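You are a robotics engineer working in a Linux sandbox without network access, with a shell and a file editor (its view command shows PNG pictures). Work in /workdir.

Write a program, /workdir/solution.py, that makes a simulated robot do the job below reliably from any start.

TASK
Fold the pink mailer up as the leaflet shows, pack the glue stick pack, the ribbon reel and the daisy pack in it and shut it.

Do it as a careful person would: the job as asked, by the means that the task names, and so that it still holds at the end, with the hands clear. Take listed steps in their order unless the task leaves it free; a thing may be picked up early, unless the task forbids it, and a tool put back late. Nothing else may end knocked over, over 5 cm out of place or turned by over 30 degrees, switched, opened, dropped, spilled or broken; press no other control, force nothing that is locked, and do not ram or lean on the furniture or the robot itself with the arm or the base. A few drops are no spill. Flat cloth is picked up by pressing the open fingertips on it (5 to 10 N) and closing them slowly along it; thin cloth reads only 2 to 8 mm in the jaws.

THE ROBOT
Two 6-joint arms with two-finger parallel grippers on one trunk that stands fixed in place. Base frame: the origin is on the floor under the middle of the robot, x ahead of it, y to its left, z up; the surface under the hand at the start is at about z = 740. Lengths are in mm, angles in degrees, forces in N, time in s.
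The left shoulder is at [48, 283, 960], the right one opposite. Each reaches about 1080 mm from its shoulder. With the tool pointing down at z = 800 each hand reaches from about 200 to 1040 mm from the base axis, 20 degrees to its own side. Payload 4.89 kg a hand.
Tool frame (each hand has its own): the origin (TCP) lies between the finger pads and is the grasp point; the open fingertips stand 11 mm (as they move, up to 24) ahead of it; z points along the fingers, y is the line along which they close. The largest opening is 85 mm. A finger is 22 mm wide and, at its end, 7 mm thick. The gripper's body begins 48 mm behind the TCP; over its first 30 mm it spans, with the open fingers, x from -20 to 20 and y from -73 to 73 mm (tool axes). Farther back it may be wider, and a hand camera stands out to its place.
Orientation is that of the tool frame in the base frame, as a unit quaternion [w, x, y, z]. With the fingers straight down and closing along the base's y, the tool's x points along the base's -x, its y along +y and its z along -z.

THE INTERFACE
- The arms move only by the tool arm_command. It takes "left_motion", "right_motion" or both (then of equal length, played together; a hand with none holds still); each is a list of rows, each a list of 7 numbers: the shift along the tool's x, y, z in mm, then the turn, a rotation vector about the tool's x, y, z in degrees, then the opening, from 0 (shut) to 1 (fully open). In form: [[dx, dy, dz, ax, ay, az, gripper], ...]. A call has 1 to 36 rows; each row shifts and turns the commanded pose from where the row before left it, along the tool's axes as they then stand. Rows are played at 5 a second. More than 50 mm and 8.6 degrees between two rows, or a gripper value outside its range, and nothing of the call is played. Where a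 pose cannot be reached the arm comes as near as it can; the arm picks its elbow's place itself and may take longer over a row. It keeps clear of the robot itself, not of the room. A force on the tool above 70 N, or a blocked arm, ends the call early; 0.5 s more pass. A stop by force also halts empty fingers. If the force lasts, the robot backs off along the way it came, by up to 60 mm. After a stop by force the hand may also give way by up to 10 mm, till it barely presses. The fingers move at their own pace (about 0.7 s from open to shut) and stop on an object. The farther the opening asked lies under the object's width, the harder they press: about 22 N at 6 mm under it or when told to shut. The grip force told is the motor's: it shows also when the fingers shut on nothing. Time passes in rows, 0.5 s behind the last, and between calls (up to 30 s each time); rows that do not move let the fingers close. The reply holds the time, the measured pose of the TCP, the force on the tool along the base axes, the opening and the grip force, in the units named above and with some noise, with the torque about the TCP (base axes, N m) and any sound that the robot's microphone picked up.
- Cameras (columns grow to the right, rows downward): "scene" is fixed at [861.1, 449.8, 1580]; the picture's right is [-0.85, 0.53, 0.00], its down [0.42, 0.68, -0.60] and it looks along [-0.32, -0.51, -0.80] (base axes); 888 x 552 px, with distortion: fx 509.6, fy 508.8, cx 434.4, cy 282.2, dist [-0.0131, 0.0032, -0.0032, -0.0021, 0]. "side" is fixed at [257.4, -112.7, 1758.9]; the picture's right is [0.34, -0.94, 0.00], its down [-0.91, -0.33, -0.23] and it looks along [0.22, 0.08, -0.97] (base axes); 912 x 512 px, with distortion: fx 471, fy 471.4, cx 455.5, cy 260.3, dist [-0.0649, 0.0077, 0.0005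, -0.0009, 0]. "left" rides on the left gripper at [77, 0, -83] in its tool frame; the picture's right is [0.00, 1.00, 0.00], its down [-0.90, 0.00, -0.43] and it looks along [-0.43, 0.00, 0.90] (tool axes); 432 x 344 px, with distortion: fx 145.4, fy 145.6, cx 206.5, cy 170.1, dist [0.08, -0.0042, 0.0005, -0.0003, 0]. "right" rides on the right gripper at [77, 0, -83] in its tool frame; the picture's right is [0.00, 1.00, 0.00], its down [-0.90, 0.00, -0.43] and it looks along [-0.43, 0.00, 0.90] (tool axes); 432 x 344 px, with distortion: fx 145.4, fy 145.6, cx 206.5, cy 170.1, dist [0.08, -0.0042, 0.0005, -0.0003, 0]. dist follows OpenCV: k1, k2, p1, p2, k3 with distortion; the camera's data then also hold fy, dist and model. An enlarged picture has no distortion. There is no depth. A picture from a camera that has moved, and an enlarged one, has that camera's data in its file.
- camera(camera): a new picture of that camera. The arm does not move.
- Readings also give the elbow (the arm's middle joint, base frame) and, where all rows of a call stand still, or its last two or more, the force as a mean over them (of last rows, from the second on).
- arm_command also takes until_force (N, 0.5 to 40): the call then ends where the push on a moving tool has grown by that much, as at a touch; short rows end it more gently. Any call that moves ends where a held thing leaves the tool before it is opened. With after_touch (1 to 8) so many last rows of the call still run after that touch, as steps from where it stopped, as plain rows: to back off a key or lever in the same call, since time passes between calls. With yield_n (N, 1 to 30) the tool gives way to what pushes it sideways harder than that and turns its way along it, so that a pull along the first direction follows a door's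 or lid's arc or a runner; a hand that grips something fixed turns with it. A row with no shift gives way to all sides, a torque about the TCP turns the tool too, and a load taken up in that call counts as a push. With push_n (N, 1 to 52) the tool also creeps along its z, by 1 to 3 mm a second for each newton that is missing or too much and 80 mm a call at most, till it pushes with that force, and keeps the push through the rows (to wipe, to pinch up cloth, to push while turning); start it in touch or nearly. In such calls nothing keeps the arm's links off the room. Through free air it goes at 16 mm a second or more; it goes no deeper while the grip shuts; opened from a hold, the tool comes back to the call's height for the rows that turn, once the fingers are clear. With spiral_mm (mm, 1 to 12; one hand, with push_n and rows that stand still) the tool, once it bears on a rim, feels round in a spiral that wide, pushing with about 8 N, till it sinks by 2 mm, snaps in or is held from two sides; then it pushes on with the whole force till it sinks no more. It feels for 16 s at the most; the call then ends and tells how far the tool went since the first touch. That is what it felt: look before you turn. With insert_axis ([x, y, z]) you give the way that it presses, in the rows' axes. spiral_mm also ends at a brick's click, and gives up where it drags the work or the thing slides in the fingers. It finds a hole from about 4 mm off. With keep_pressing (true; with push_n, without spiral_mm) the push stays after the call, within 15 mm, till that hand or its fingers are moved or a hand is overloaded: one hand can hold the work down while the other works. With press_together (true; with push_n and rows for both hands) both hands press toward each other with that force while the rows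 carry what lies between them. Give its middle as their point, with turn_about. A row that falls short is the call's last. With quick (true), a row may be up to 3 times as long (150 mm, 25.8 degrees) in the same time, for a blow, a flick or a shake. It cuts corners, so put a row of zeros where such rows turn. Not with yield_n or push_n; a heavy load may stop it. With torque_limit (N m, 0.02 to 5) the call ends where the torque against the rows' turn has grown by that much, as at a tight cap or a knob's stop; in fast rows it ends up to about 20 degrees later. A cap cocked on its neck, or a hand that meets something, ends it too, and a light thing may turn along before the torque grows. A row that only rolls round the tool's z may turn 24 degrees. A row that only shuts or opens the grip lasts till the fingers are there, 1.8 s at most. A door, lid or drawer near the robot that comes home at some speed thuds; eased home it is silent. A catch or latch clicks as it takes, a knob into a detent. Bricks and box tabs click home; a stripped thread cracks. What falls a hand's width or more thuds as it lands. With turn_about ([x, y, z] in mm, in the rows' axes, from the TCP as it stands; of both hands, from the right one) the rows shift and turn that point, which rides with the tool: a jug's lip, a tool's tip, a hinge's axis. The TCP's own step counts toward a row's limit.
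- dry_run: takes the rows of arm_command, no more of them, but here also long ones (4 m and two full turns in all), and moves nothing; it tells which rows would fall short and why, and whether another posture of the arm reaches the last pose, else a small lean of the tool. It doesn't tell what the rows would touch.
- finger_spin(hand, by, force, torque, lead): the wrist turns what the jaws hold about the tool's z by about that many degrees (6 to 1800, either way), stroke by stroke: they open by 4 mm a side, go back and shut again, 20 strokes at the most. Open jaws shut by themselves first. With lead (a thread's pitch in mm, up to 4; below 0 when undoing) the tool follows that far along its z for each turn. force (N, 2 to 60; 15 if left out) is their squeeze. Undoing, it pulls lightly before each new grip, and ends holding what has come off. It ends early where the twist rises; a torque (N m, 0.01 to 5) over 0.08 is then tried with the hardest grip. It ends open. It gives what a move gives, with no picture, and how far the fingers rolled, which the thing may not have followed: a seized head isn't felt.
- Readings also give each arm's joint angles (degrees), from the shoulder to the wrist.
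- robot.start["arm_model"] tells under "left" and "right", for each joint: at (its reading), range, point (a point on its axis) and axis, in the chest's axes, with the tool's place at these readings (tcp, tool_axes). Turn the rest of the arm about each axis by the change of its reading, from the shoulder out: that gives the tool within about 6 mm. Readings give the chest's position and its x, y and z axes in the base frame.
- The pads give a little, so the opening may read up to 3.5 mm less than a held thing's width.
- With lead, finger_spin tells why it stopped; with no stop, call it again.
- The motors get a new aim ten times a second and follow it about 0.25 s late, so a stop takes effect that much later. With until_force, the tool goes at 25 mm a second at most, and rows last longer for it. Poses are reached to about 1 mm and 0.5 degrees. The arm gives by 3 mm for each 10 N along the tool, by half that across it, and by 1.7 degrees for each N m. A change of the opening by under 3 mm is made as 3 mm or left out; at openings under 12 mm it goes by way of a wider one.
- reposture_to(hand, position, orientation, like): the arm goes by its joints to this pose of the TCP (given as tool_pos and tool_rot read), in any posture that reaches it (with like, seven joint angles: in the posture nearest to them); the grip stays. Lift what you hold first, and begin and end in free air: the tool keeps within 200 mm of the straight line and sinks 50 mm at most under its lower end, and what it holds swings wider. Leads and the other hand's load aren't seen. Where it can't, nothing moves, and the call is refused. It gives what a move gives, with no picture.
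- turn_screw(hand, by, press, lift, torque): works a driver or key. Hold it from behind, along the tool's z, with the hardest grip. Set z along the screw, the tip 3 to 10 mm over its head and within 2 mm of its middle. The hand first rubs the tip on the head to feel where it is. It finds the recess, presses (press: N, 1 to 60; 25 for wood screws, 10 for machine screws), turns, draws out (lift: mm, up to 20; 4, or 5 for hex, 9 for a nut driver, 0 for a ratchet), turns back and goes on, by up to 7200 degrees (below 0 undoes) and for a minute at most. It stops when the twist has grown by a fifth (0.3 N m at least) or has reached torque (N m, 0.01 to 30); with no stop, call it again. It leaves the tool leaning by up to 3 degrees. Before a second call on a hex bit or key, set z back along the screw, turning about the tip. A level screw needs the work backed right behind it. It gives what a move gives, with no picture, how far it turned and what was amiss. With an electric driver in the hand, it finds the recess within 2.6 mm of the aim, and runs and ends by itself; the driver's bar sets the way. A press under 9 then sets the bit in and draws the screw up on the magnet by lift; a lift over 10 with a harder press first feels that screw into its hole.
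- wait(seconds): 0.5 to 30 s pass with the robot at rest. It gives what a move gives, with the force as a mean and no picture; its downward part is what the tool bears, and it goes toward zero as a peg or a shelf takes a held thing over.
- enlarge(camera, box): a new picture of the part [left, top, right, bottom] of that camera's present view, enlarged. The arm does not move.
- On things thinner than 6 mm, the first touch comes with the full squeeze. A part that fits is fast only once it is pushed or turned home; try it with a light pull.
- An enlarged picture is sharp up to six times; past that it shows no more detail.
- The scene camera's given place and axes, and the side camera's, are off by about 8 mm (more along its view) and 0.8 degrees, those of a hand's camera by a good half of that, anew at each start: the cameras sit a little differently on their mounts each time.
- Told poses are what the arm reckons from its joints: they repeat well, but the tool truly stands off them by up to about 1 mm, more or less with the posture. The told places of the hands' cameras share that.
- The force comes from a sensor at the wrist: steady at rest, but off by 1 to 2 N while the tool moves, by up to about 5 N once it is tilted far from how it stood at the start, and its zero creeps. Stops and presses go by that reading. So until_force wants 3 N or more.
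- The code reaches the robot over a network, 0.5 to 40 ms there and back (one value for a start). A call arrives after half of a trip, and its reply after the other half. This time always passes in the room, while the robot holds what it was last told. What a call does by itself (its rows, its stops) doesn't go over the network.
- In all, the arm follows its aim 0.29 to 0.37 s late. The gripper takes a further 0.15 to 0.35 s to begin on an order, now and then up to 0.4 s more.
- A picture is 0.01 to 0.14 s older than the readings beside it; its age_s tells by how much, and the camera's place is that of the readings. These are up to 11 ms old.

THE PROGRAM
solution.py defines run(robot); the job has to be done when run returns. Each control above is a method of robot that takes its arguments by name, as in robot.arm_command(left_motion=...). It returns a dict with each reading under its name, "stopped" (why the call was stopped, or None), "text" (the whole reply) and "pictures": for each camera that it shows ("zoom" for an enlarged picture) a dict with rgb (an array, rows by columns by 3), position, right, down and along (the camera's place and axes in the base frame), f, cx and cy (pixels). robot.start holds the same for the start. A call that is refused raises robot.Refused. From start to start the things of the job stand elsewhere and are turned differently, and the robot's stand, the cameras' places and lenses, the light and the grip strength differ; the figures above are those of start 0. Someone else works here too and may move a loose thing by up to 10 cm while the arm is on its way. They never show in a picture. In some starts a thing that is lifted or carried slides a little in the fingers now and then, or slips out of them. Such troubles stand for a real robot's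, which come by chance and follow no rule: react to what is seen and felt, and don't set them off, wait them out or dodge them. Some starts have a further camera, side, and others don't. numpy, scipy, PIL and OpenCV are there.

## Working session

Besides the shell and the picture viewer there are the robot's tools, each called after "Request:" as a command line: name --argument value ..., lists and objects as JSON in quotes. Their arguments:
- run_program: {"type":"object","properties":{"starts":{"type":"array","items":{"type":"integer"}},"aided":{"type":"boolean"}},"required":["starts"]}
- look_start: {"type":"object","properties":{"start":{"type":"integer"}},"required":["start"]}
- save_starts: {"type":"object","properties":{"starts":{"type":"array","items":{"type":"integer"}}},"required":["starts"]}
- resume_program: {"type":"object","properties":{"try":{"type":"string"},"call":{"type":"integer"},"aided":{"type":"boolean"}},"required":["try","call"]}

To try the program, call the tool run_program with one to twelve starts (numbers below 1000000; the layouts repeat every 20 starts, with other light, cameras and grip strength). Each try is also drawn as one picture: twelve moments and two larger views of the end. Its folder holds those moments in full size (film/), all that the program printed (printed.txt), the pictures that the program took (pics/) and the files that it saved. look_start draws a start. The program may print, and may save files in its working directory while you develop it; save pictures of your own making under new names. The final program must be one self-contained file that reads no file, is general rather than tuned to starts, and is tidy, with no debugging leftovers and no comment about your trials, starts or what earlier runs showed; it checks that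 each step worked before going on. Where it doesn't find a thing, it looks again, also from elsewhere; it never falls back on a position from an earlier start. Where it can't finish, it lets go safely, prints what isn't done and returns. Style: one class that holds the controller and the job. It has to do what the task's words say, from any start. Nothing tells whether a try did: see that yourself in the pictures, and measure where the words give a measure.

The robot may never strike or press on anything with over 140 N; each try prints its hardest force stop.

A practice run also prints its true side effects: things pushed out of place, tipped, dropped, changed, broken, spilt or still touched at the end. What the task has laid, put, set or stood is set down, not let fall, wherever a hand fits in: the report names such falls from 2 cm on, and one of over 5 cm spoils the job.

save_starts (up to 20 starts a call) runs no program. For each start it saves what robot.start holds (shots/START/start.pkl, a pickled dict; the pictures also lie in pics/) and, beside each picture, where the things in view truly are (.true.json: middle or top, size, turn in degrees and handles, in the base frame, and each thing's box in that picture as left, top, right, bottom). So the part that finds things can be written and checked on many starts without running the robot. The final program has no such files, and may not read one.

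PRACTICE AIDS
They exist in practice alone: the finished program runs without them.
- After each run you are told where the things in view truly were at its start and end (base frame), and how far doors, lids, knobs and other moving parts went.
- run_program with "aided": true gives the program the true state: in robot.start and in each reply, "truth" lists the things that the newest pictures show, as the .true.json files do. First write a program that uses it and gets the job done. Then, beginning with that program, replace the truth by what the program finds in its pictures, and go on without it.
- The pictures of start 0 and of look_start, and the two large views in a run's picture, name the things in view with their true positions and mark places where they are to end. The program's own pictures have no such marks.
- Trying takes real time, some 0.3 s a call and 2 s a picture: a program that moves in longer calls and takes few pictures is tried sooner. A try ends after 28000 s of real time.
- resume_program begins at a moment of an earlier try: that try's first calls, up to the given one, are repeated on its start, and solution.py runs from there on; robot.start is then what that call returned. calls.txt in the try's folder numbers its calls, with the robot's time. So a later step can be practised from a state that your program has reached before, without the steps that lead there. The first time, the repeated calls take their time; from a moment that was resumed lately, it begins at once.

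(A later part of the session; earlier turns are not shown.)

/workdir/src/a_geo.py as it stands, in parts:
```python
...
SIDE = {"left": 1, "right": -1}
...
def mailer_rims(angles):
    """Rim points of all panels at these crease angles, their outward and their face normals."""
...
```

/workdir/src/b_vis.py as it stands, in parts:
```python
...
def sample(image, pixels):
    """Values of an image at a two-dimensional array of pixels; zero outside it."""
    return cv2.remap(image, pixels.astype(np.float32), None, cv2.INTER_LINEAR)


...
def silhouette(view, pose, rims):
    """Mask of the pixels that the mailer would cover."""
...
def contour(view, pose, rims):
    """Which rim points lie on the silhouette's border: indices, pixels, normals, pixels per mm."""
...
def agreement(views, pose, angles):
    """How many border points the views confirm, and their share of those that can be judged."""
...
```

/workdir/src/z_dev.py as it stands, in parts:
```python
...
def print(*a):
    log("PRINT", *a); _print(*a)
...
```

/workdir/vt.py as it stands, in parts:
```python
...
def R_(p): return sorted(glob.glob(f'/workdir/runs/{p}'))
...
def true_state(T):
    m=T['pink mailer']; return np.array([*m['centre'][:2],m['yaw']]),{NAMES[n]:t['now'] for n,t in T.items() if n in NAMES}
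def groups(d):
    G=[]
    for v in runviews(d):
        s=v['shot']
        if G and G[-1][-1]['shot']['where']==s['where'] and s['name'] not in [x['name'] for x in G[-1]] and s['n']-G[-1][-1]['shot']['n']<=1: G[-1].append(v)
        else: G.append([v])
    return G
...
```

```bash
cd /workdir && sed -n 1,330p src/e_job.py
```

```text
    def look_around(self, shift=0):
        """Views from two stations over the mailer, with the hands turned differently."""
        x = np.clip(place(self.pose, 60 * Y)[0], 540, 740) + shift
        height = 1060 if self.angles.get("back") else 1000
        self.travel({hand: (np.array([x, 130 * side, height]), frame(-Z, side * Y), 1.0)
                     for hand, side in SIDE.items()}, 2)
        views = self.look()
        self.travel({hand: (np.array([x - 50, 170 * side, 1080]), frame(-Z, -X), 1.0)
                     for hand, side in SIDE.items()}, 2)
        return views + self.look()

    def survey(self):
        """Finds the flat blank, and by it how the cameras sit; then the table's free top and the goods."""
        views = [self.view(name, picture) for name, picture in self.robot.start["pictures"].items()]
        self.pose = search_mailer(views, self.pose, {}, 300, 180)
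        for shift in (0, 50, -40):
            views = self.look_around(shift)
            pose = search_mailer(views, self.pose, {}, *((300, 180) if shift else (120, 30)))
            pose, _ = fit_mailer(views, pose, {}, cameras=list(self.errors))
            confirmed, share = agreement(views, pose, {})
            if confirmed > 400 and share > 0.9:
                self.pose, self.errors = pose, {view["name"]: view["error"] for view in views}
                self.near, self.far, self.free = table_top(views, pose)
                for name in GOODS:
                    self.find(name, views)
                return
        raise RuntimeError("the flat mailer was not found")

    def locate(self, *creases, views=None):
        """Finds the mailer anew, with the angles of some creases.  Gives how far it has moved."""
        views = views or self.look()
        pose, angles = self.pose, dict(self.angles)
        for span in (0, 130):
            if span:
                pose = search_mailer(views, self.pose, self.angles, span, 30)
            for name in creases:
                angles[name] = search_angle(views, pose, angles, name, range(*CREASE_RANGES[name.split()[-1]], 8))
            pose, angles = fit_mailer(views, pose, angles, creases)
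            confirmed, share = agreement(views, pose, angles)
            if confirmed > 60 and share > 0.88:
                corners = [[-95, -56, 0], [95, -56, 0], [95, 56, 0], [-95, 56, 0]]
                moved = np.linalg.norm(place(pose, corners) - place(self.pose, corners), axis=1).max()
                self.pose, self.angles = pose, angles
                return moved
        raise RuntimeError("the mailer does not look as it should")

    def find(self, name, views=()):
        """Looks for one of the goods on the whole table, from further places if need be."""
        for shift in (0, 80, -40, None):
            for view in views[::-1]:
                quality, pose = spot(view, name, (self.near + 280, 0), (320, 620), 3)
                if quality > 0.68:
                    self.goods[name] = pose
                    return
            if shift is not None:
                views = self.look_around(shift)
        raise RuntimeError(f"the {name} was not found")

    def sight(self, hand, name):
        """Looks at one of the goods from above.  Tells whether it lies where it was thought to."""
        before = self.goods[name]
        quality, pose = spot(self.view(hand), name, before[:2], 130, 1.5)
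        if quality < 0.68:
            self.move({hand: self.shifted(hand, 150 * Z)})
            self.find(name, self.look())
            return False
        self.goods[name] = pose
        return np.linalg.norm(pose[:2] - before[:2]) < 4 and abs((pose[2] - before[2] + 45) % 90 - 45) < 5

    # ------------------------------------------------------------ the goods

    def grip_on(self, name, height=0):
        """The hand and the waypoint for one of the goods, with the fingers clear of the others."""
        x, y, yaw = self.goods[name]
        width = GOODS[name][1]
        hand = "left" if y > 0 else "right"
        tilt = np.clip((stretch(hand, (x, y)) - UPRIGHT_REACH) / 3, 0, 25)
        inward = unit([*(FIRST_JOINT * [1, SIDE[hand]] - (x, y)), 0])
        others = [rim_on_table(other, pose) for other, pose in self.goods.items() if other != name]

        def merit(camera):
            fingers = (x, y) + np.outer([-1, 1], np.cross(Z, camera)[:2]) * (width / 2 + 15)
            room = min([np.linalg.norm(points[:, None] - fingers, axis=2).min() for points in others] + [25])
            return room + 4 * camera @ inward

        period = {"ribbon reel": 15, "daisy pack": 90}.get(name, 180)
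        camera = max((rot(Z, yaw + turn) @ X for turn in range(0, 360, period)), key=merit)
        axes = lean(camera * np.sign(camera @ inward), tilt, camera)
        tip = np.array([x, y, TABLE + height + 5 + 11 * sin(tilt)])
        return hand, (tip - axes[:, 2] * finger_reach(width / STROKE), axes, (width + 22) / STROKE)

    def holds(self, hand, name):
        return abs(self.width(hand) - GOODS[name][1] + 1) < 5

    def pick(self, name):
        """Takes one of the goods off the table, following it if it has been moved.  Gives the hand."""
        hand, height = None, 130
        for _ in range(9):
            wanted, (position, axes, _) = self.grip_on(name, height)
            if wanted != hand:
                self.stand_by()
                hand = wanted
            self.travel({hand: (position, axes, 1.0)}, 2)
            steady = self.sight(hand, name)
            if steady and height < 130:
                grip = self.grip_on(name)[1]
                self.move({hand: self.grip_on(name, 22)[1]}, 20)
                self.move({hand: grip}, 10, until_force=10)
                if np.linalg.norm(self.measured(hand)[0] - grip[0]) < 4:
                    self.move({hand: (*grip[:2], (GOODS[name][1] - 10) / STROKE)}, hold=4)
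                    if self.holds(hand, name):
                        self.carried = hand, name, grip
                        self.move({hand: self.shifted(hand, 30 * Z)}, 15)
                        return hand
                self.move({hand: self.shifted(hand, opening=1.0)}, hold=2)
                self.move({hand: self.shifted(hand, 70 * Z)})
            height = 130 if self.measured(hand)[0][2] > TABLE + 200 else 65
        raise RuntimeError(f"the {name} could not be gripped")

    def set_down(self, position, axes):
        """Lowers what is carried until it rests, a little under a TCP position at the latest, and lets go."""
        hand, name, _ = self.carried
        if not self.holds(hand, name):
            raise RuntimeError(f"the {name} slipped from the fingers")
        closed = self.aim[hand][2]
        self.move({hand: (position + 18 * Z, axes, closed)}, 20)
        self.move({hand: (position - 2 * Z, axes, closed)}, 5, until_force=4)
        if self.measured(hand)[0][2] > position[2] + 12:
            raise RuntimeError(f"something is in the way of the {name}")
        self.move({hand: self.shifted(hand, opening=(GOODS[name][1] + 5) / STROKE)}, hold=3)
        self.carried = None
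        self.move({hand: self.shifted(hand, 90 * Z)}, 20)

    def handy(self, name, places, taken):
        """Which places leave one of the goods within easy reach and clear of some points."""
        gaps = cKDTree(taken).query(places)[0] - np.hypot(*GOODS[name][:2]) / 2
        reach = np.minimum(stretch("left", places), stretch("right", places))
        return (gaps > 12) & (abs(places[..., 1]) > 230) & (reach < UPRIGHT_REACH)

    def put_aside(self, name, taken):
        """Moves one of the goods to the nearest free place where it is handy."""
        hand = self.pick(name)
        here, (position, axes, _) = self.goods[name], self.carried[2]
        fit = np.all([self.handy(name, self.free + 18 * np.array(way), taken) for way in AROUND], 0)
        fit &= (self.free[:, 1] * SIDE[hand] > 0) & (abs(self.free[:, 1]) < 500)
        for other, pose in self.goods.items():
            if other != name:
                fit &= np.linalg.norm(self.free - pose[:2], axis=1) > 60 + (GOODS[name][0] + GOODS[other][0]) / 2
        if not fit.any():
            raise RuntimeError(f"there is no room for the {name}")
        there = min(self.free[fit], key=lambda point: np.linalg.norm(point - here[:2]))
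        position = position + [*(there - here[:2]), 0]
        self.move({hand: (position + 30 * Z, axes, self.aim[hand][2])}, 30)
        self.set_down(position, axes)
        self.goods[name] = np.r_[there, here[2]]

    def pack(self, name):
        """Lays one of the goods in the box: the long pack on the floor, the other two on that."""
        box = place(self.pose, mailer_rims(self.angles)[0])[:, :2]
        if not self.handy(name, self.goods[name][:2], box):
            self.put_aside(name, box)
        self.stand_by()
        self.locate("lid")
        hand = self.pick(name)
        if self.aim[hand][1][2, 2] > -cos(4):
            self.set_down(*self.carried[2][:2])
            return self.pack(name)
        side, closed = -SIDE[hand], self.aim[hand][2]
        axes = frame(-Z, side * X if GOODS[name][0] > STROKE else -Y)

        def over(x, y, bottom):
            return (*self.at([x, y, bottom + 5], axes, GOODS[name][1] / STROKE)[:2], closed)

        x, y, z = PACKED[name]
        self.travel({hand: over(side * 220, -8, 30)})
        if not self.holds(hand, name):
            raise RuntimeError(f"the {name} slipped from the fingers")
        self.move({hand: [over(side * 190, -8, 82), over(x, -8, 82), over(x, y, 50)]}, 30)
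        self.set_down(*over(x, y, z)[:2])
        del self.goods[name]
        self.travel({hand: [over(x, -20, 130), over(side * 200, -60, 170)]})

    # ------------------------------------------------------------ making room

    def work_poses(self):
        """Where the mailer is to lie for its back wall (sideways) and for the rest (lid away)."""
        side = SIDE[self.holder]
        return (np.array([np.clip(600, self.near + 110, self.far - 270), 90 * side, 90 + 90 * side]),
                np.array([np.clip(600, self.near + 100, self.far - 190), 0, -90]))

    def route(self, target):
        """Poses that lead to a target; the turn comes last where it would sweep the far side's things."""
        outline = mailer_rims(self.angles)[0]
        poses = poses_between(self.pose, target)
        if max(place(pose, outline)[:, 0].max() for pose in poses) > self.far - 15:
            shift = place(target, 60 * Y) - place(self.pose, 60 * Y)
            poses = poses_between(self.pose, self.pose + shift) + poses_between(self.pose + shift, target)
        return poses

    def make_room(self):
        """Shares out the hands' parts, and clears the goods from the ways of the blank and the hands."""
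        self.holder = "right" if abs(wrap(self.pose[2])) < 90 else "left"
        self.helper = OTHER[self.holder]
        sideways, away = self.work_poses()
        outline = mailer_rims({})[0]
        low = outline[outline[:, 1] < 120]
        taken = np.vstack([place(pose, outline) for pose in [self.pose] + self.route(sideways)]
                          + [place(pose, low) for pose in poses_between(sideways, away)]
                          + [place(self.pose, [[x, -145, 0] for x in (-40, 0, 40)]),
                             place(away, [[x, y, 0] for x in range(-390, 391, 20) for y in (-35, 25)])])[:, :2]
        for name in sorted(GOODS, key=lambda name: -abs(self.goods[name][1])):
            if not self.handy(name, self.goods[name][:2], taken):
                self.put_aside(name, taken)

    def stand_by(self, *hands):
        """Takes these hands, or both, up and to their own sides."""
        hands = [hand for hand in hands or SIDE if np.linalg.norm(self.aim[hand][0] - self.parked(hand)[0]) > 5]
        if hands:
            self.travel({hand: [self.shifted(hand, max(0, 900 - self.aim[hand][0][2]) * Z), self.parked(hand)]
                         for hand in hands}, 1)

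    # ------------------------------------------------------------ the front wall

    def at_front(self, angle, rise=0, opening=0.0, reach=30.5):
        """The holder's waypoint on the front wall, when that stands at an angle."""
        side, swing = -SIDE[self.holder], rot(X, 90 - angle)
        return self.at([55 * side, -56.5, 1.5 + rise] + swing @ Z * reach,
                       swing @ lean(side * X, 15, -side * X), opening)

    def pinches(self, hand, least=1.5, most=5.5):
        return self.aim[hand][2] == 0 and least < self.width(hand) < most

    def expect_card(self, hand, what):
        if not self.pinches(hand):
            raise RuntimeError(f"the {what} is not between the fingers")

    def hold_blank(self):
        """Presses the helper's open fingers on the base, following the blank if it has been moved."""
        axes = lean(Y, 28, Y)
        for _ in range(4):
            self.make_room()
            self.stand_by(self.holder)
            self.travel({self.helper: [self.at([0, 32, 150], axes, 1), self.at([0, 32, 50], axes, 1)]}, 2)
            if self.locate("front") < 12:
                self.move({self.helper: self.at([0, 32, 8], axes, 1)}, 20, hold=1)
                self.press(self.helper, 40, (0, -0.3, -1), keep_pressing=True)
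                if self.locate("front") < 12:
                    return
            self.move({self.helper: self.shifted(self.helper, 100 * Z)})
        raise RuntimeError("the blank does not lie still")

    def raise_front(self):
        """Levers the front wall up by its edge, pushes it upright from behind and pinches it."""
        self.hold_blank()
        hand, side = self.holder, -SIDE[self.holder]
        axes, edge, hinge, table = lean(Y, 1, -Y), -11 * X, -56.5, 0

        def at(y, z):
            return self.at([28 * side, y, z], axes, 0, edge)

        def arc(angle, radius, drop=0):
            return at(hinge - radius * cos(angle), table + radius * sin(angle) - drop)

        self.travel({hand: [at(-126, 110), at(-126, 70)]})
        if self.angles["front"] < 12:
            self.move({hand: at(-125, 2)}, 20, hold=1)
            self.press(hand, 3, rows=4)
            self.move({hand: (self.measured(hand)[0] + 0.6 * Z, self.measured(hand)[1], 0)})
            for _ in range(4):
                self.press(hand, 17, Y, rows=6)
                if self.force(hand) @ rot(Z, self.pose[2]) @ Y < -12:
                    break
            _, y, table = self.tip(hand, edge)
            if abs(y + 119.4) > 7:
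                raise RuntimeError("the front wall's edge was not felt")
            hinge = y + 62.9
            self.move({hand: [arc(angle, 58.4) for angle in (3, 7, 11, *range(15, 51, 5))]}, hold=1)
        self.move({hand: [at(-123, 44), at(-123, 9)]}, 15)
        self.move({hand: [arc(angle, 62.9, 15) for angle in range(22, 55, 8)] + [at(-78, 40), at(-60, 42)]},
                  10, hold=1)
        self.angles["front"] = 35
        grip = lean(side * X, 15, -side * X)
        if stretch(hand, place(self.pose, [130 * side, -85, 0])) > UPRIGHT_REACH + 20:
            grip = lean(side * X, -5, -side * X)
        self.travel({hand: [at(-105, 42), at(-110, 75), self.at([65 * side, -85, 75], grip, 0.8)]})
        self.move({hand: [self.at([55 * side, y, 31], grip, opening)
                          for y, opening in ((-85, 0.8), (-70, 0.6), (-56, 0.45))]}, 15)
        self.move({hand: [self.at([55 * side, y, 32], grip, opening)
                          for y, opening in ((-53.5, 0.3), (-53.5, 0.2), (-55.5, 0.1), (-56.5, 0))]}, hold=4)
        self.expect_card(hand, "front wall")
        self.angles["front"] = 90
        self.move({self.helper: self.at([0, 50, 70], lean(Y, 28, Y), 1)})
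        self.stand_by(self.helper)

    def hold_front(self):
        """Pinches the front wall, unless it is held already, and sets it upright."""
        hand = self.holder
        if not self.pinches(hand):
            angle = np.clip(self.angles["front"], 40, 90)
            self.travel({hand: [self.at_front(angle, 50, 0.45, 95), self.at_front(angle, 0, 0.45, 80)]})
            self.move({hand: self.at_front(angle, 0, 0.45)}, 20)
            self.move({hand: self.at_front(angle)}, hold=4)
            self.expect_card(hand, "front wall")
            self.move({hand: [self.at_front(a) for a in np.linspace(angle, 90, 6)[1:]]}, hold=1)
            self.angles["front"] = 90

    def release_front(self, angle, opening=0.3):
        self.move({self.holder: self.at_front(angle, 0, opening)}, hold=2)
        self.move({self.holder: self.at_front(angle, 0, opening, 90)})
        self.angles["front"] = 50

    def check_front_grip(self, *creases):
        """Takes a new grip on the front wall if the mailer has shifted in the fingers."""
        for _ in range(3):
            self.expect_card(self.holder, "front wall")
            self.locate(*creases)
            position, axes, _ = self.at_front(90)
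            if steps_between(self.measured(self.holder), (position, axes), 4, 3) == 1:
                return
            self.move({self.holder: self.shifted(self.holder, opening=0.3)}, hold=2)
            self.move({self.holder: self.shifted(self.holder, back=60)}, hold=2)
            self.angles["front"] = 50
            self.locate("front", *creases)
            self.hold_front()
        raise RuntimeError("the front wall does not sit square in the fingers")

    def carry(self, target, *creases):
        """Slides the mailer over the table to a pose, by its front wall."""
        self.hold_front()
```

```bash
cd /workdir && sed -n 331,660p src/e_job.py
```

```text
        position, axes, _ = self.aim[self.holder]
        path = [(place(pose, self.local(position)), rot(Z, pose[2] - self.pose[2]) @ axes, 0.0)
                for pose in self.route(target)]
        self.pose = target
        self.move({self.holder: path}, hold=2)
        self.check_front_grip(*creases)

    # ------------------------------------------------------------ the back wall

    def under_lid(self, angle, radius, tilt):
        """The helper's waypoint with its fingertips' edge at polar coordinates about the back crease."""
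        return self.at([0, 56.5 + radius * cos(angle), radius * sin(angle)], lean(Y, tilt, Y), 0, -11 * X)

    def on_back(self, angle, radius, tilt):
        """The helper's waypoint on the outside of the back wall, when that stands at an angle."""
        axes, normal = lean(Y, tilt, Y), along_lid(angle - 180)
        return self.at(against([0, 56.5, 1.5] + radius * along_lid(angle - 90) + 1.5 * normal, normal, axes), axes)

    def raise_back(self):
        """Lifts the blank to get a finger under the lid, then holds the base down and swings the lid up."""
        holder, helper = self.holder, self.helper
        self.carry(self.work_poses()[0], "back")
        self.travel({helper: [self.under_lid(22.7, 286, 60), self.under_lid(9.7, 267, 60)]})
        if self.angles["back"] < 30:
            self.move({holder: [self.at_front(90 - 58 * t, 90 * t) for t in np.linspace(0, 1, 8)[1:]]}, hold=2)
            self.expect_card(holder, "front wall")
            self.move({helper: self.under_lid(12.7, 204.5, 60)})
            self.move({holder: [self.at_front(32 + 8 * t, 90 - 90 * t) for t in (0.25, 0.5, 0.75, 1)]}, 25)
            self.release_front(40)
            axes = lean(-Y, 20, -Y)
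            self.travel({holder: [self.at([0, -50, 110], axes, 1), self.at([0, -15, 50], axes, 1)]})
            self.move({holder: self.at([0, -12, 8], axes, 1)}, 15)
            self.press(holder, 30, (0, 0.2, -1), keep_pressing=True)
            swing = [20, 32, 44, 56, 68, 80, 92, 92, 78, 64, 50, 36]
            self.move({helper: [self.under_lid(a, 202, np.interp(a, [56, 80], [60, 55])) for a in swing]}, 25, 6, 1)
            self.angles["back"] = 42
            self.move({holder: self.at([0, -35, 100], axes, 1)}, hold=1)
            self.locate("front", "back")
            if self.angles["back"] < 25:
                raise RuntimeError("the back wall did not come up")
            self.hold_front()
        else:
            self.move({helper: self.under_lid(25, 202, 60)})
        self.move({helper: [self.under_lid(*p) for p in ((50, 200, 60), (62, 195, 60), (74, 160, 58), (84, 110, 54))]
                   + [self.on_back(95, 55, 48)]}, 20, hold=1)
        self.crease_back()

    def crease_back(self):
        """Folds the back wall far over and holds it there, so that it springs back no farther than upright."""
        holder, helper = self.holder, self.helper
        self.move({holder: [self.at_front(angle) for angle in (78, 66, 54, 42, 32)],
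                   helper: [self.on_back(angle, 52, tilt)
                            for angle, tilt in ((99, 48), (104, 47), (112, 45), (124, 40), (138, 35))]}, 15, hold=1)
        for angle in (150, 158, 165):
            self.move({helper: self.on_back(angle, 50, 24)}, hold=3)
        self.wait(20)
        self.move({helper: [self.on_back(*p) for p in ((135, 52, 35), (120, 52, 42), (100, 52, 48), (70, 55, 55))]
                   + [self.under_lid(39, 95, 55)]}, 20)
        self.move({holder: [self.at_front(angle) for angle in (43, 55, 65, 75, 83, 90)],
                   helper: self.shifted(helper, back=60)})
        self.stand_by(helper)
        self.angles.update({"back": 89, "left back ear": -30, "right back ear": -30})
        self.check_front_grip("back")
        if self.angles["back"] < 82:
            raise RuntimeError("the back wall does not stay upright")

    # ------------------------------------------------------------ the ears and the side walls

    def on_ear(self, hand, end, angle, back=0, aside=0):
        """The waypoint that holds the back (end 1) or front (end -1) ear of the hand's side at an angle."""
        side = -SIDE[hand]
        along = np.array([side * cos(angle), -end * sin(angle), 0])
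        normal = np.array([side * sin(angle), end * cos(angle), 0])
        if end > 0:
            bearing = np.interp(angle, [0, 60, 90, 160], [-35, -5, 12, 65])
            toward = np.array([side * cos(bearing), -sin(bearing), 0])
            axes = lean(toward, np.interp(angle, [70, 160], [40, 25]), toward)
            height = np.interp(angle, [0, 60, 100], [12, 16, 12])
        else:
            axes, height = lean([side, np.interp(angle, [70, 160], [0, 0.5]), 0], 15, side * X), 27
        tip = against([95 * side, 56.5 * end, height] + 36 * along + 1.5 * normal, normal, axes, 9 - end)
        return self.at(tip + end * aside * Y - back * axes[:, 2], axes)

    def fold_ears(self, hand):
        """Sweeps both ears of a side far in, so that they spring back to about square."""
        for end, name, first, aside in ((1, "back", -45, 30), (-1, "front", 0, 22)):
            self.travel({hand: [self.on_ear(hand, end, first, back, 22) for back in (130, 70)]})
            self.move({hand: [self.on_ear(hand, end, first, 0, aside)]
                       + [self.on_ear(hand, end, angle) for angle in range(first, 166, 15)]}, 20, hold=10)
            self.move({hand: [self.on_ear(hand, end, angle) for angle in range(150, 70, -15)]
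                       + [self.on_ear(hand, end, 75, 90)]}, 25)
            self.angles[f"{hand} {name} ear"] = 88

    def at_wall(self, hand, height=14, opening=0.0, tilt=0):
        """The waypoint astride the hand's side wall, with the box tipped about that wall's foot."""
        side = -SIDE[hand]
        swing, foot = rot(Y, side * tilt), side * 100 * X
        return self.at(foot + swing @ ([side * 95, -5, height] - foot), swing @ frame(-Z, -Y), opening)

    def fold_side(self, hand, lifting):
        """Gets a finger under a side flap while the other hand lifts the mailer along a path,
        raises the flap, rolls it over the ears and clicks its tabs into the base."""
        side, other = -SIDE[hand], OTHER[hand]

        def at(x, z, tilt, opening=0.0, finger=1):
            return self.at([side * x, -5, z], lean(side * X, tilt, -Y), opening,
                           finger * side * (STROKE * opening / 2 + 3) * Y)

        def around(angle, radius, opening=0.0):
            return at(98 + radius * cos(angle), radius * sin(angle), 60, opening)

        if self.angles.get(f"{hand} outer", 0) < 25:
            self.fold_ears(hand)
            self.travel({hand: [at(250, 110, 60), at(255, 22, 60)]})
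            self.move({other: lifting[1:]}, hold=1)
            if not self.pinches(other, most=11):
                raise RuntimeError("the mailer slipped from the fingers")
            self.move({hand: at(212, 22, 60)})
            self.move({other: lifting[-2::-1]})
            self.move({hand: [around(20, 112), around(32, 108), around(45, 104), around(55, 102, 0.5),
                              at(135, 92, 60, 0.5)]}, 12, 6, 1)
        else:
            self.travel({hand: [at(230, 110, 60, 0.5, -1), at(175, 35, 60, 0.5, -1)]})
        self.move({hand: [at(115, 48, 60, 0.5, -1), at(103, 48, 60, 0.5, -1)]}, 12, 6, 1)
        self.angles.update({f"{hand} outer": 50, f"{hand} top": 57, f"{hand} inner": 35})
        self.move({hand: [at(103, z, tilt, 0.5, -1) for z, tilt in ((50, 40), (50, 20), (48, 0))]}, 12, 6, 1)
        self.move({hand: [at(103, z, 0, opening, -1)
                          for z, opening in ((40, 0.38), (30, 0.33), (20, 0.33), (14, 0.3))]}, 12, 6, 1)
        self.heard = ""
        self.move({hand: self.at_wall(hand)}, hold=4)
        for _ in range(3):
            self.move({hand: self.at_wall(hand, 20)}, hold=2)
            self.move({hand: self.at_wall(hand, 2)}, hold=3)
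            if "click" in self.heard and self.pinches(hand, 6, 10.5):
                self.move({hand: self.at_wall(hand, 13)}, hold=1)
                self.angles.update({f"{hand} {part}": 90 for part in ("outer", "top", "inner")})
                return
        raise RuntimeError(f"the {hand} wall's tabs did not click home")

    def hold_wall(self, hand, height=14):
        """Pinches a finished side wall, unless it is held already."""
        if not self.pinches(hand, 6, 10.5):
            self.travel({hand: [self.at_wall(hand, 150, 0.4), self.at_wall(hand, 95, 0.4)]})
            self.move({hand: self.at_wall(hand, height, 0.4)}, 25)
            self.move({hand: self.at_wall(hand, height)}, hold=4)
            if not self.pinches(hand, 6, 10.5):
                raise RuntimeError(f"the {hand} wall is not between the fingers")

    def first_side(self):
        self.carry(self.work_poses()[1], "back")
        self.fold_side(self.helper, [self.at_front(90 - 55 * t, 70 * t * t) for t in np.linspace(0, 1, 7)])

    def second_side(self):
        if self.pinches(self.holder):
            self.release_front(90)
            self.move({self.holder: self.at_front(90, 0, 0, 150)}, hold=1)
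            self.angles["front"] = 90
        self.hold_wall(self.helper)
        self.fold_side(self.holder, [self.at_wall(self.helper, tilt=tilt) for tilt in range(0, 13, 2)])

    def flatten_tops(self):
        """Lets both side walls go and presses their tops level."""
        if any(self.pinches(hand, 6, 10.5) for hand in SIDE):
            self.move({hand: self.at_wall(hand, 14, 0.3) for hand in SIDE}, hold=3)
            self.move({hand: self.at_wall(hand, 80, 0.3) for hand in SIDE})
        self.travel({hand: self.at_wall(hand, 90) for hand in SIDE}, 3)
        self.locate()
        self.move({hand: [self.at_wall(hand, height) for height in (70, 66, 63, 60, 57)] for hand in SIDE}, 10, hold=3)
        self.move({hand: self.at_wall(hand, 110) for hand in SIDE}, hold=1)

    # ------------------------------------------------------------ the lid

    def at_flap(self, lid, flap, opening=0.0, reach=20):
        """The helper's waypoint on the tuck flap at these angles of lid and flap."""
        side, along = -SIDE[self.helper], along_lid(lid + flap)
        return self.at(LID_HINGE + 35 * side * X + LID_LENGTH * along_lid(lid) + reach * along,
                       frame(-along, side * X), opening)

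    def crease_flap(self):
        """Folds the tuck flap over and leaves the lid leaning back, out of the goods' way."""
        holder, helper = self.holder, self.helper
        self.locate("lid", "flap")
        lid, flap = self.angles["lid"], self.angles["flap"]
        self.hold_wall(holder, 25)
        above = self.at_flap(lid, flap, 0.6, 85)
        self.travel({helper: [self.at([-SIDE[helper] * 190, -20, 290], frame(-Z, -SIDE[helper] * X), 0.6), above]})
        self.move({helper: self.at_flap(lid, flap, 0.6)}, 25)
        self.move({helper: self.at_flap(lid, flap)}, hold=4)
        self.expect_card(helper, "tuck flap")
        folding = [(-10, 10), (-20, 20), (-30, 30), (-40, 45), (-50, 65), (-55, 85), (-55, 100), (-55, 112)]
        self.move({helper: [self.at_flap(*angles) for angles in folding if angles[1] > flap]}, 20, hold=2)
        self.expect_card(helper, "tuck flap")
        self.move({helper: [self.at_flap(*angles) for angles in ((-45, 95), (-35, 75), (-24, 55))]}, 20, hold=1)
        self.angles.update(lid=-24, flap=56)
        self.move({helper: self.at_flap(-24, 55, 0.4)}, hold=3)
        self.move({helper: self.at_flap(-24, 55, 0.4, 90), holder: self.at_wall(holder, 25, 0.3)}, hold=2)
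        self.move({holder: self.at_wall(holder, 95, 0.3)})
        self.stand_by()
        self.locate("lid", "flap")
        if self.angles["flap"] < 35 or self.angles["lid"] > -12:
            raise RuntimeError("the tuck flap did not keep its fold")

    def at_wing(self, hand, lid, wing, opening=0.0, back=0):
        """The waypoint on the hand's lid wing at these angles of lid and wing."""
        side, along = -SIDE[hand], along_lid(lid)
        across = side * X * cos(wing) + along_lid(lid + 90) * sin(wing)
        body = along * cos(24) + across * sin(24)
        return self.at(LID_HINGE + 87 * side * X + 67 * along + 37 * across + back * body,
                       frame(-body, across), opening)

    def astride(self, lid, flap, on_lid, on_flap, back=0):
        """The holder's waypoint with one fingertip on the lid and one on the flap, some mm from their crease."""
        crease = LID_HINGE + LID_LENGTH * along_lid(lid)
        a = crease - on_lid * along_lid(lid) + 1.5 * along_lid(lid - 90)
        b = crease + on_flap * along_lid(lid + flap) + 1.5 * along_lid(lid + flap - 90)
        down = np.cross(X, unit(b - a))
        down *= -np.sign(down[2])
        return self.at((a + b) / 2 - back * down, frame(down, -SIDE[self.holder] * X),
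                       min(1, np.linalg.norm(b - a) / STROKE))

    def leave_wing(self, hand):
        outward = -Y - SIDE[hand] * X
        self.move({hand: self.at_wing(hand, 44, 90, 0.17)}, hold=3)
        self.move({hand: self.at_wing(hand, 44, 90, 0.17, 55)}, 20)
        self.travel({hand: self.at([-SIDE[hand] * 170, -90, 170], lean(outward, 35, outward), 0.17)})

    def tuck_wings(self):
        """Folds both wings in and leans the lid forward till their lower parts are between the walls."""
        def both(*states):
            return {hand: [self.at_wing(hand, *state) for state in states] for hand in SIDE}

        self.stand_by()
        self.locate("lid", "flap")
        lid = self.angles["lid"]
        wing = np.mean([self.angles.get(f"{hand} wing", 0) for hand in SIDE])
        self.travel(both((lid, wing, 0.6, 80)))
        self.move(both((lid, wing, 0.6)), 25)
        self.move(both((lid, wing)), hold=4)
        for hand in SIDE:
            self.expect_card(hand, f"{hand} wing")
        self.move(both(*np.linspace((lid, wing), (-5, 96), 9)[1:]), hold=1)
        self.angles.update({"left wing": 48, "right wing": 48})
        self.move(both((2, 96), (10, 96), (18, 96), (26, 96), (35, 94), (44, 91)), hold=1)
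        for hand in SIDE:
            self.expect_card(hand, f"{hand} wing")

    def shut(self):
        """Takes lid and flap between the fingers, bends the flap in behind the front wall and presses the lid home."""
        hand, side = self.holder, -SIDE[self.holder]
        axes = frame(-Z, side * X)
        self.tuck_wings()
        self.leave_wing(hand)
        self.travel({hand: [self.at([side * 150, 0, 230], axes, 0.9),
                            self.astride(44, 48, 55, 30, 60), self.astride(44, 48, 55, 30, 15)]})
        self.move({hand: self.astride(44.5, 50, 55, 30)}, 6, hold=1)
        self.leave_wing(self.helper)
        self.stand_by(self.helper)
        for stage in ([(52, 58, 55, 32), (52, 70, 57, 32), (52, 82, 60, 32), (52, 95, 62, 32), (52, 110, 65, 32)],
                      [(60, 110, 65, 32), (68, 106, 65, 30)], [(72, 80, 58, 26), (78, 45, 55, 20), (81, 35, 52, 20)]):
            self.move({hand: [self.astride(*state) for state in stage]}, 8, 4, 2)
        self.move({hand: self.shifted(hand, back=50)}, hold=2)
        self.angles.update({"lid": 75, "flap": 90, "left wing": 90, "right wing": 90})
        self.press_lid()

    def press_lid(self):
        hand = self.holder
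        axes = frame(-Z, -SIDE[hand] * X)
        self.travel({hand: self.at([0, -35, 140], axes)}, 3)
        self.locate("lid")
        if self.angles["lid"] < 55:
            raise RuntimeError("the tuck flap did not go in")
        self.move({hand: self.at([0, -35, 58], axes)}, 8, until_force=12)
        reached = self.tip(hand)[2]
        self.wait(5)
        self.move({hand: self.at([0, -35, 140], axes)}, 15)
        self.stand_by()
        self.wait(5)
        self.angles["lid"] = 90
        self.locate("lid")
        if reached > 70 or self.angles["lid"] < 84:
            raise RuntimeError("the lid does not stay shut")

    # ------------------------------------------------------------ the job

    def withdraw(self):
        """Puts back what is carried, lets everything else go and takes both hands away."""
        if self.carried and self.holds(*self.carried[:2]):
            hand, _, (position, axes, _) = self.carried
            over = position + 90 * Z, axes, self.aim[hand][2]
            self.travel({hand: [self.shifted(hand, (over[0] - self.aim[hand][0]) * Z), over]})
            self.set_down(position, axes)
        self.carried = None
        self.move({hand: self.shifted(hand, opening=max(0.3, self.aim[hand][2])) for hand in SIDE}, hold=3)
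        self.move({hand: self.shifted(hand, back=70 * (self.aim[hand][0][2] < 990)) for hand in SIDE}, 20)
        self.stand_by()

    def attempt(self, step, *creases):
        """Does a step.  After a failure it withdraws, sees how these creases stand, and begins it anew."""
        for tries in range(3):
            try:
                if tries:
                    self.locate(*creases, views=self.look_around())
                    self.stand_by()
                return step()
            except (RuntimeError, self.robot.Refused) as trouble:
                print(f"Trouble: {trouble}")
                self.withdraw()
        raise RuntimeError("three attempts failed")

    def run(self):
        steps = [
            ("finding the things", self.survey),
            ("the front wall", lambda: self.attempt(self.raise_front, "front")),
            ("the back wall", lambda: self.attempt(self.raise_back, "back", "front")),
            ("the first side wall", lambda: self.attempt(self.first_side, f"{self.helper} outer", "back", "front")),
            ("the second side wall", lambda: self.attempt(self.second_side, f"{self.holder} outer")),
            ("the walls' tops", lambda: self.attempt(self.flatten_tops)),
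            ("the tuck flap", lambda: self.attempt(self.crease_flap, "lid", "flap")),
            *[(f"packing the {name}", lambda name=name: self.attempt(lambda: self.pack(name), "lid")) for name in GOODS],
            ("shutting the lid", lambda: self.attempt(self.shut, "lid", "flap", "left wing", "right wing"))]
        for index, (_, step) in enumerate(steps):
            try:
                step()
            except (RuntimeError, self.robot.Refused) as trouble:
                print(f"Stopped: {trouble}. Not done: {', '.join(what for what, _ in steps[index:])}.")
                return
        print("The mailer is folded, packed and shut.")
```

```bash
cd /workdir && cat vt.py && cat dry2.py && ls runs | tail -5 && ls runs/044* && grep -c . runs/044*/log.txt && grep -E "LOC|END" runs/044*/log.txt
```

```text
import sys,glob,json,pickle,time,os
for f in('a_geo','b_vis','c_goods'):
    if os.path.exists(f'/workdir/src/{f}.py'): exec(open(f'/workdir/src/{f}.py').read())
np.set_printoptions(suppress=True,precision=1,linewidth=200)
def truth(d):
    T={}
    for f in glob.glob(d+'/pics/*.true.json'):
        t=json.load(open(f)); t=t if isinstance(t,list) else t.get('things',t)
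        for x in t: T[x['name']]=x
    return T
def loadview(p,name):
    c=json.load(open(p+'.json')); c['rgb']=cv2.imread(p+'.png')[...,::-1].copy()
    mount=np.eye(3)
    if name in SIDE:
        C=np.column_stack([c['right'],c['down'],c['along']]); a=np.arctan2(.43,.9)
        mount=C@np.array([[0,1,0],[-np.cos(a),0,-np.sin(a)],[-np.sin(a),0,np.cos(a)]])
    return make_view(name,c,mount,np.zeros(6))
SH=sorted(glob.glob('/workdir/shots/*'),key=lambda s:int(s.split('/')[-1]))
def draw(v,pose,angles,k=2):
    im=cv2.resize(v['rgb'][...,::-1].astype('u1'),None,fx=k,fy=k,interpolation=cv2.INTER_CUBIC); rims=mailer_rims(angles)
    for p in contour(v,pose,rims)[1]: cv2.circle(im,tuple(int(q) for q in (p+.5)*k),1,(255,0,0),-1)
    for p in card_edges(v,pose,rims,4)[1]: cv2.circle(im,tuple(int(q) for q in (p+.5)*k),1,(0,160,0),-1)
    return im
def runviews(d):
    """views taken in a dev run, with what was known then"""
    S=pickle.load(open(d+'/shots.pkl','rb')); F=sorted(glob.glob(d+'/pics/*.png')); F=[f for f in F if 'zoom' not in f]
    first=[f for f in F if '/000_' in f]; rest=[f for f in F if '/000_' not in f]; out=[]
    for s in S:
        f=[x for x in first if x.endswith(s['name']+'.png')][0] if s['n']==0 else rest.pop(0)
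        assert f.endswith(s['name']+'.png'),(f,s['name'])
        c=json.load(open(f[:-4]+'.json')); c['rgb']=cv2.imread(f)[...,::-1].copy()
        v=make_view(s['name'],c,s['mount'],s['error']); v['shot']=s; v['file']=f; out.append(v)
    return out
def R_(p): return sorted(glob.glob(f'/workdir/runs/{p}'))
NAMES={'pink mailer front wall':'front','pink mailer back wall':'back','pink mailer lid':'lid','pink mailer tuck flap':'flap'}
for h in SIDE:
    for a,b in(('front ear','front ear'),('back ear','back ear'),('outer wall','outer'),('wall top','top'),('inner wall','inner'),('lid wing','wing')): NAMES[f'pink mailer {h} {a}']=f'{h} {b}'
def true_state(T):
    m=T['pink mailer']; return np.array([*m['centre'][:2],m['yaw']]),{NAMES[n]:t['now'] for n,t in T.items() if n in NAMES}
def groups(d):
    G=[]
    for v in runviews(d):
        s=v['shot']
        if G and G[-1][-1]['shot']['where']==s['where'] and s['name'] not in [x['name'] for x in G[-1]] and s['n']-G[-1][-1]['shot']['n']<=1: G[-1].append(v)
        else: G.append([v])
    return G
def show(V,pose,angles,size=330):
    out=[]; rims=mailer_rims(angles)
    for v in V:
        im=v['rgb'][...,::-1].astype('u1').copy(); P,ah=project(v,place(pose,rims[0])); H,W=im.shape[:2]
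        P=P[ah&(P>0).all(1)&(P<[W,H]).all(1)]
        if len(P)<5: out.append(np.zeros((size,size,3),'u1')); continue
        c=(P.min(0)+P.max(0))/2; k=size/((P.max(0)-P.min(0)).max()+24); M=np.array([[k,0,size/2-k*c[0]],[0,k,size/2-k*c[1]]])
        im=cv2.warpAffine(im,M,(size,size),flags=cv2.INTER_CUBIC)
        index,pixels,normals,scale=contour(v,pose,rims)
        if len(index):
            off=normals*(2.5+3*scale)[:,None]; i,o=sample(v['card'],np.stack([pixels-off,pixels+off]))
            for p,a,b in zip(pixels,i,o):
                col=(0,170,0) if a>.5 and b<-.5 else (0,0,255) if a<-.5 else (255,0,0) if b>.5 else (0,0,0)
                cv2.circle(im,tuple(int(x) for x in M@[*p,1]),2 if col[0] or col[2] else 1,col,-1)
        cv2.putText(im,f"{v['shot']['n']} {v['name']}",(3,14),0,.5,(0,255,255),1); out.append(im)
    return np.hstack(out+[np.zeros((size,size,3),'u1')]*(4-len(out)))
import sys,json,builtins; sys.path.insert(0,'/workdir'); import arms
for f in('a_geo','b_vis','c_goods','d_ctl'):
    src=open(f'/workdir/src/{f}.py').read()
    if f=='d_ctl': src+=open('/workdir/src/e_job.py').read()
    exec(compile(src,f,'exec'))
np.set_printoptions(suppress=True,precision=0,linewidth=200)
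L=json.load(open('/workdir/layouts.json'))
class Dry(MailerJob):
    def survey(s):
        l=s.l; s.pose=np.array(l['pose']); s.look_around(); s.near,s.far=l['near'],l['far']; s.goods={n:np.array(p) for n,p in l['goods'].items()}
        s.free=grid(np.arange(s.near+75,s.far-60,15),np.arange(-515,600,15),0).reshape(-1,3)[:,:2]; s.moved=[]; s.w={}
    def look(s): return []
    def locate(s,*c,views=None):
        for n in c: s.angles.setdefault(n,0)
        return 0
    def sight(s,h,n): return True
    def holds(s,h,n): return True
    def pinches(s,h,least=1.5,most=5.5):
        if s.aim[h][2]!=0: return False
        t=s.tip(h); f=sys._getframe(1).f_code.co_name
        if f in('expect_card','fold_side'): return True
        return t[2]<45 and abs(t[0])<110 and abs(t[1])<100 and (least>5)==(abs(t[0])>85)
    def take(s,r): r['heard']='click'; return MailerJob.take(s,r)
    def tip(s,h,offset=0):
        t=MailerJob.tip(s,h,offset)
        if sys._getframe(1).f_code.co_name=='raise_front': t[1]=-119.4; t[2]=0
        return t
    def put_aside(s,n,t):
        a=s.goods[n][:2].copy(); MailerJob.put_aside(s,n,t); s.moved.append(f'{n[0]}{a}>{s.goods[n][:2]}')
    def play(s,rows,o):
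        f=sys._getframe(1)
        while f.f_code.co_name in('move','travel','press'): f=f.f_back
        s.robot.tag=f.f_code.co_name
        return MailerJob.play(s,rows,o)
def one(k,l,quiet=False):
    f=arms.Fake(int(k),l['far']-460); j=Dry(f); j.l=l; j.run()
    f.worst={k:v for k,v in f.worst.items() if not(k[1]=='arms' and v[1] in('kn/kn','cam/kn','kn/cam') and v[0]>10)}
    builtins.print(k,np.array(l['pose']),j.holder[0],round(f.t),f.n,' '.join(j.moved),'\n     ',f.report())
def print(*a):
    if 'is folded' not in a[0]: builtins.print('   !!',*a)
if __name__=='__main__':
    for k in sys.argv[1:] or L: one(k,L[k])
043_start203
043_start205
043_start210
043_start219
044_start214
calls.txt
film
film.png
log.txt
pics
printed.txt
shots.pkl
solution.py
271
  LOC hold_blank:840 moved 0.6 pose [550.5 -68.9 -92.5] agree 447 0.90 {'front': 0}  box 0,0,1,0d 1s
  LOC hold_blank:843 moved 0.2 pose [550.7 -68.8 -92.5] agree 417 0.94 {'front': 0}  box 0,1,1,0d 1s
  LOC check_front_grip:912 moved 3.6 pose [601.   86.9 179.8] agree 677 0.98 {'back': -1}  box 1,-2,3,0d,t1 1s
  LOC raise_back:963 moved 2.5 pose [601.5  87.8 179. ] agree 595 0.90 {'front': 48, 'back': 35}  box 1,-2,1,-0d 1s
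  LOC check_front_grip:912 moved 4.0 pose [601.3  84.5 179.4] agree 553 0.97 {'back': 87}  box 1,-2,3,-0d,t1 1s
  LOC check_front_grip:912 moved 5.5 pose [597.8  -4.1 -90.5] agree 646 0.96 {'back': 87}  box -1,0,4,0d,t1 1s
  LOC flatten_tops:1092 moved 2.0 pose [598.7  -5.7 -90.6] agree 554 0.93 {}  box -1,-1,1,1d 0s
  LOC crease_flap:1107 moved 0.1 pose [598.8  -5.7 -90.6] agree 646 0.94 {'lid': 3, 'flap': 3}  box -1,-1,1,1d 1s
  LOC crease_flap:1124 moved 4.9 pose [595.2  -7.3 -91.1] agree 584 0.95 {'lid': -20, 'flap': 55}  box -1,2,1,0d 1s
  LOC pack:759 moved 0.1 pose [595.3  -7.4 -91.1] agree 583 0.95 {'lid': -20}  box -1,2,1,0d 1s
  LOC pack:759 moved 24.0 pose [575.5  -4.1 -93.4] agree 594 0.97 {'lid': -20}  box -1,0,1,0d 1s
  LOC pack:759 moved 0.2 pose [575.5  -4.  -93.4] agree 593 0.97 {'lid': -20}  box -1,0,1,0d 0s
  LOC tuck_wings:1158 moved 0.2 pose [575.6  -4.  -93.4] agree 592 0.96 {'lid': -20, 'flap': 53}  box -1,0,1,0d 1s
  LOC press_lid:1194 moved 14.2 pose [564.   -4.5 -94.8] agree 770 0.98 {'lid': 79}  box -2,1,1,1d 1s
  LOC press_lid:1204 moved FAIL pose [564.   -4.5 -94.8] agree 597 1.00 {'lid': 90}  box -2,1,1,1d 2s
  LOC attempt:1227 moved 1.4 pose [564.1  -3.5 -94.5] agree 2163 0.99 {'lid': 143, 'flap': 79, 'left wing': 129, 'right wing': 82}  box -1,1,1,1d 2s
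  LOC tuck_wings:1158 moved 0.9 pose [563.6  -3.6 -94.3] agree 656 1.00 {'lid': 104, 'flap': 77}  box -1,1,1,0d 1s
END t 537.5 real 1162
```

```bash
cd /workdir && cat > t1.py <<'E'
exec(open('/workdir/vt.py').read())
G=groups(R_('044*')[0])
for gi,g in enumerate(G):
    s=g[0]['shot']
    if len(g)<3 or not s['truth'].get('pink mailer') : continue
    pose,ang=true_state(g[-1]['shot']['truth'])
    rims=mailer_rims(ang); o=[]
    for v in g:
        index,pixels,normals,scale=contour(v,pose,rims)
        if not len(index): continue
        off=normals*(2.5+3*scale)[:,None]; P=np.stack([pixels-off,pixels+off])
        i,ou=sample(v['card'],P); rgb=sample(v['rgb'],P)
        conf=(i>.5)&(ou<-.5); d1=(i<-.5); d2=(ou>.5)&~d1
        ref=np.median(rgb[0][i>.5],0) if (i>.5).any() else np.zeros(3)
        o.append(f"{v['name'][:2]} {conf.sum()}/{d1.sum()}/{d2.sum()}/{(d2&(i>.5)).sum()}"+(f" {ref.round()}>{np.median(rgb[1][d2],0).round()}" if d2.sum()>6 else ""))
    print(gi,s['where'],' | '.join(o))
E
python3 t1.py
```

```text
0 survey:610 sc 252/1/1/1 | ri 126/1/0/0 | le 180/0/50/49 [248. 188. 204.]>[242. 184. 192.] | si 266/2/2/2
1 look_around:603 sc 258/1/1/1 | ri 232/0/20/20 [252. 192. 206.]>[79. 61. 60.] | le 222/0/21/21 [248. 188. 203.]>[69. 57. 54.] | si 218/2/6/3
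2 look_around:606 sc 264/1/1/1 | ri 245/0/3/3 | le 182/0/51/51 [253. 194. 208.]>[251. 191. 200.] | si 207/2/7/3 [230. 169. 181.]>[102. 103. 110.]
9 hold_blank:840 sc 86/0/11/7 [203. 152. 161.]>[ 88.  92. 100.] | ri 69/0/20/19 [254. 199. 217.]>[80. 63. 65.] | le 139/0/0/0 | si 152/0/13/4 [236. 174. 187.]>[ 95.  95. 105.]
10 hold_blank:843 sc 84/0/10/6 [204. 151. 163.]>[73. 72. 79.] | ri 38/0/5/5 | le 135/0/0/0 | si 159/0/8/2 [234. 172. 185.]>[123. 118. 123.]
11 check_front_grip:912 sc 224/0/1/1 | ri 158/0/3/3 | le 40/0/4/3 | si 219/0/4/1
12 raise_back:963 sc 219/0/2/1 | ri 42/0/17/2 [183. 146. 150.]>[67. 52. 48.] | le 119/0/38/37 [253. 192. 206.]>[69. 56. 57.] | si 198/0/4/2
13 check_front_grip:912 sc 186/2/2/2 | ri 123/1/3/3 | le 43/0/6/5 | si 189/0/1/1
14 check_front_grip:912 sc 164/1/1/0 | ri 200/0/0/0 | le 33/0/13/8 [163. 120. 127.]>[88. 74. 73.] | si 236/1/19/11 [177. 122. 128.]>[104.  85.  88.]
15 flatten_tops:1092 sc 193/0/7/1 [136.  92.  95.]>[91. 78. 76.] | ri 128/0/2/0 | le 105/2/0/0 | si 135/0/37/24 [174. 121. 129.]>[87. 77. 80.]
16 crease_flap:1107 sc 203/0/4/1 | ri 166/1/0/0 | le 136/0/0/0 | si 134/1/30/15 [179. 123. 130.]>[101.  85.  83.]
17 crease_flap:1124 sc 0/0/17/7 [69. 65. 67.]>[66. 63. 66.] | ri 157/0/0/0 | le 120/0/11/11 [170. 116. 121.]>[207. 155. 160.] | si 300/0/0/0
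18 pack:759 sc 0/0/14/4 [68. 63. 67.]>[66. 63. 66.] | ri 157/0/0/0 | le 121/0/11/11 [173. 117. 122.]>[209. 157. 162.] | si 300/0/0/0
21 pack:759 sc 0/0/11/4 [70. 67. 69.]>[67. 63. 67.] | ri 154/0/2/2 | le 116/0/11/11 [178. 121. 128.]>[228. 162. 168.] | si 296/0/0/0
24 pack:759 sc 0/0/13/1 [68. 66. 70.]>[68. 64. 68.] | ri 152/0/0/0 | le 119/0/11/11 [183. 125. 132.]>[230. 165. 171.] | si 296/0/0/0
27 tuck_wings:1158 sc 0/0/15/2 [75. 72. 76.]>[68. 64. 68.] | ri 156/1/0/0 | le 119/1/11/11 [159. 108. 114.]>[202. 144. 150.] | si 298/0/0/0
28 press_lid:1194 sc 255/0/0/0 | ri 175/0/0/0 | le 128/0/0/0 | si 170/0/6/3
29 press_lid:1204 sc 1/0/0/0 | ri 192/0/0/0 | le 144/0/0/0 | si 256/1/0/0
30 look_around:603 sc 270/0/0/0 | ri 254/0/0/0 | le 329/0/0/0 | si 256/1/0/0
31 look_around:606 sc 270/0/0/0 | ri 334/1/0/0 | le 301/0/0/0 | si 256/1/0/0
32 tuck_wings:1158 sc 1/0/0/0 | ri 200/0/0/0 | le 139/1/0/0 | si 256/1/0/0
```

```bash
cd /workdir && cat > t1.py <<'E'
exec(open('/workdir/vt.py').read())
G=groups(R_('044*')[0])
g=G[29]; pose,ang=true_state(g[-1]['shot']['truth']); print(pose,ang); a=g[0]['shot']['angles']; print(a)
for v in g:
    print(v['name'],[int(np.sum(silhouette(v,pose,mailer_rims({**a,'lid':l}))*v['card'])) for l in range(32,100,8)], [agreement([v],pose,{**a,'lid':l}) [0] for l in range(32,100,8)])
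im=np.hstack([cv2.resize(v['rgb'][...,::-1].astype('u1'),(432,344)) for v in g if v['name'] in SIDE]+[cv2.resize(v['rgb'][...,::-1].astype('u1'),(553,344)) for v in g if v['name']=='scene'])
cv2.imwrite('tmp.png',im)
E
python3 t1.py
```

```text
[565.  -3. -94.] {'left inner': 90.5, 'left top': 88.9, 'left outer': 89.6, 'left front ear': 89.5, 'left back ear': 89.5, 'right inner': 92.6, 'left wing': 89.0, 'right top': 86.8, 'front': 89.2, 'back': 91.2, 'right back ear': 89.5, 'right outer': 89.6, 'right wing': 89.0, 'lid': 91.2, 'right front ear': 89.5, 'flap': 88.4}
{'front': 90, 'back': np.float64(86.59260129013099), 'left back ear': 88, 'right back ear': 88, 'right front ear': 88, 'right outer': 90, 'right top': 90, 'right inner': 90, 'left front ear': 88, 'left outer': 90, 'left top': 90, 'left inner': 90, 'lid': 90, 'flap': 90, 'left wing': 90, 'right wing': 90}
scene [116, 137, 129, 119, 99, 82, 81, 81, 81] [np.int64(1), np.int64(1), np.int64(1), np.int64(1), np.int64(1), np.int64(1), np.int64(1), np.int64(1), np.int64(1)]
right [4803, 5329, 5399, 5399, 5402, 5410, 5410, 5413, 5416] [np.int64(139), np.int64(176), np.int64(188), np.int64(188), np.int64(188), np.int64(188), np.int64(188), np.int64(188), np.int64(189)]
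left [3736, 4004, 4289, 4264, 4264, 4264, 4292, 4316, 4323] [np.int64(112), np.int64(115), np.int64(149), np.int64(127), np.int64(126), np.int64(126), np.int64(134), np.int64(142), np.int64(144)]
side [5531, 5567, 5604, 5652, 5670, 5683, 5683, 5700, 5702] [np.int64(257), np.int64(261), np.int64(268), np.int64(272), np.int64(267), np.int64(262), np.int64(257), np.int64(260), np.int64(260)]
```

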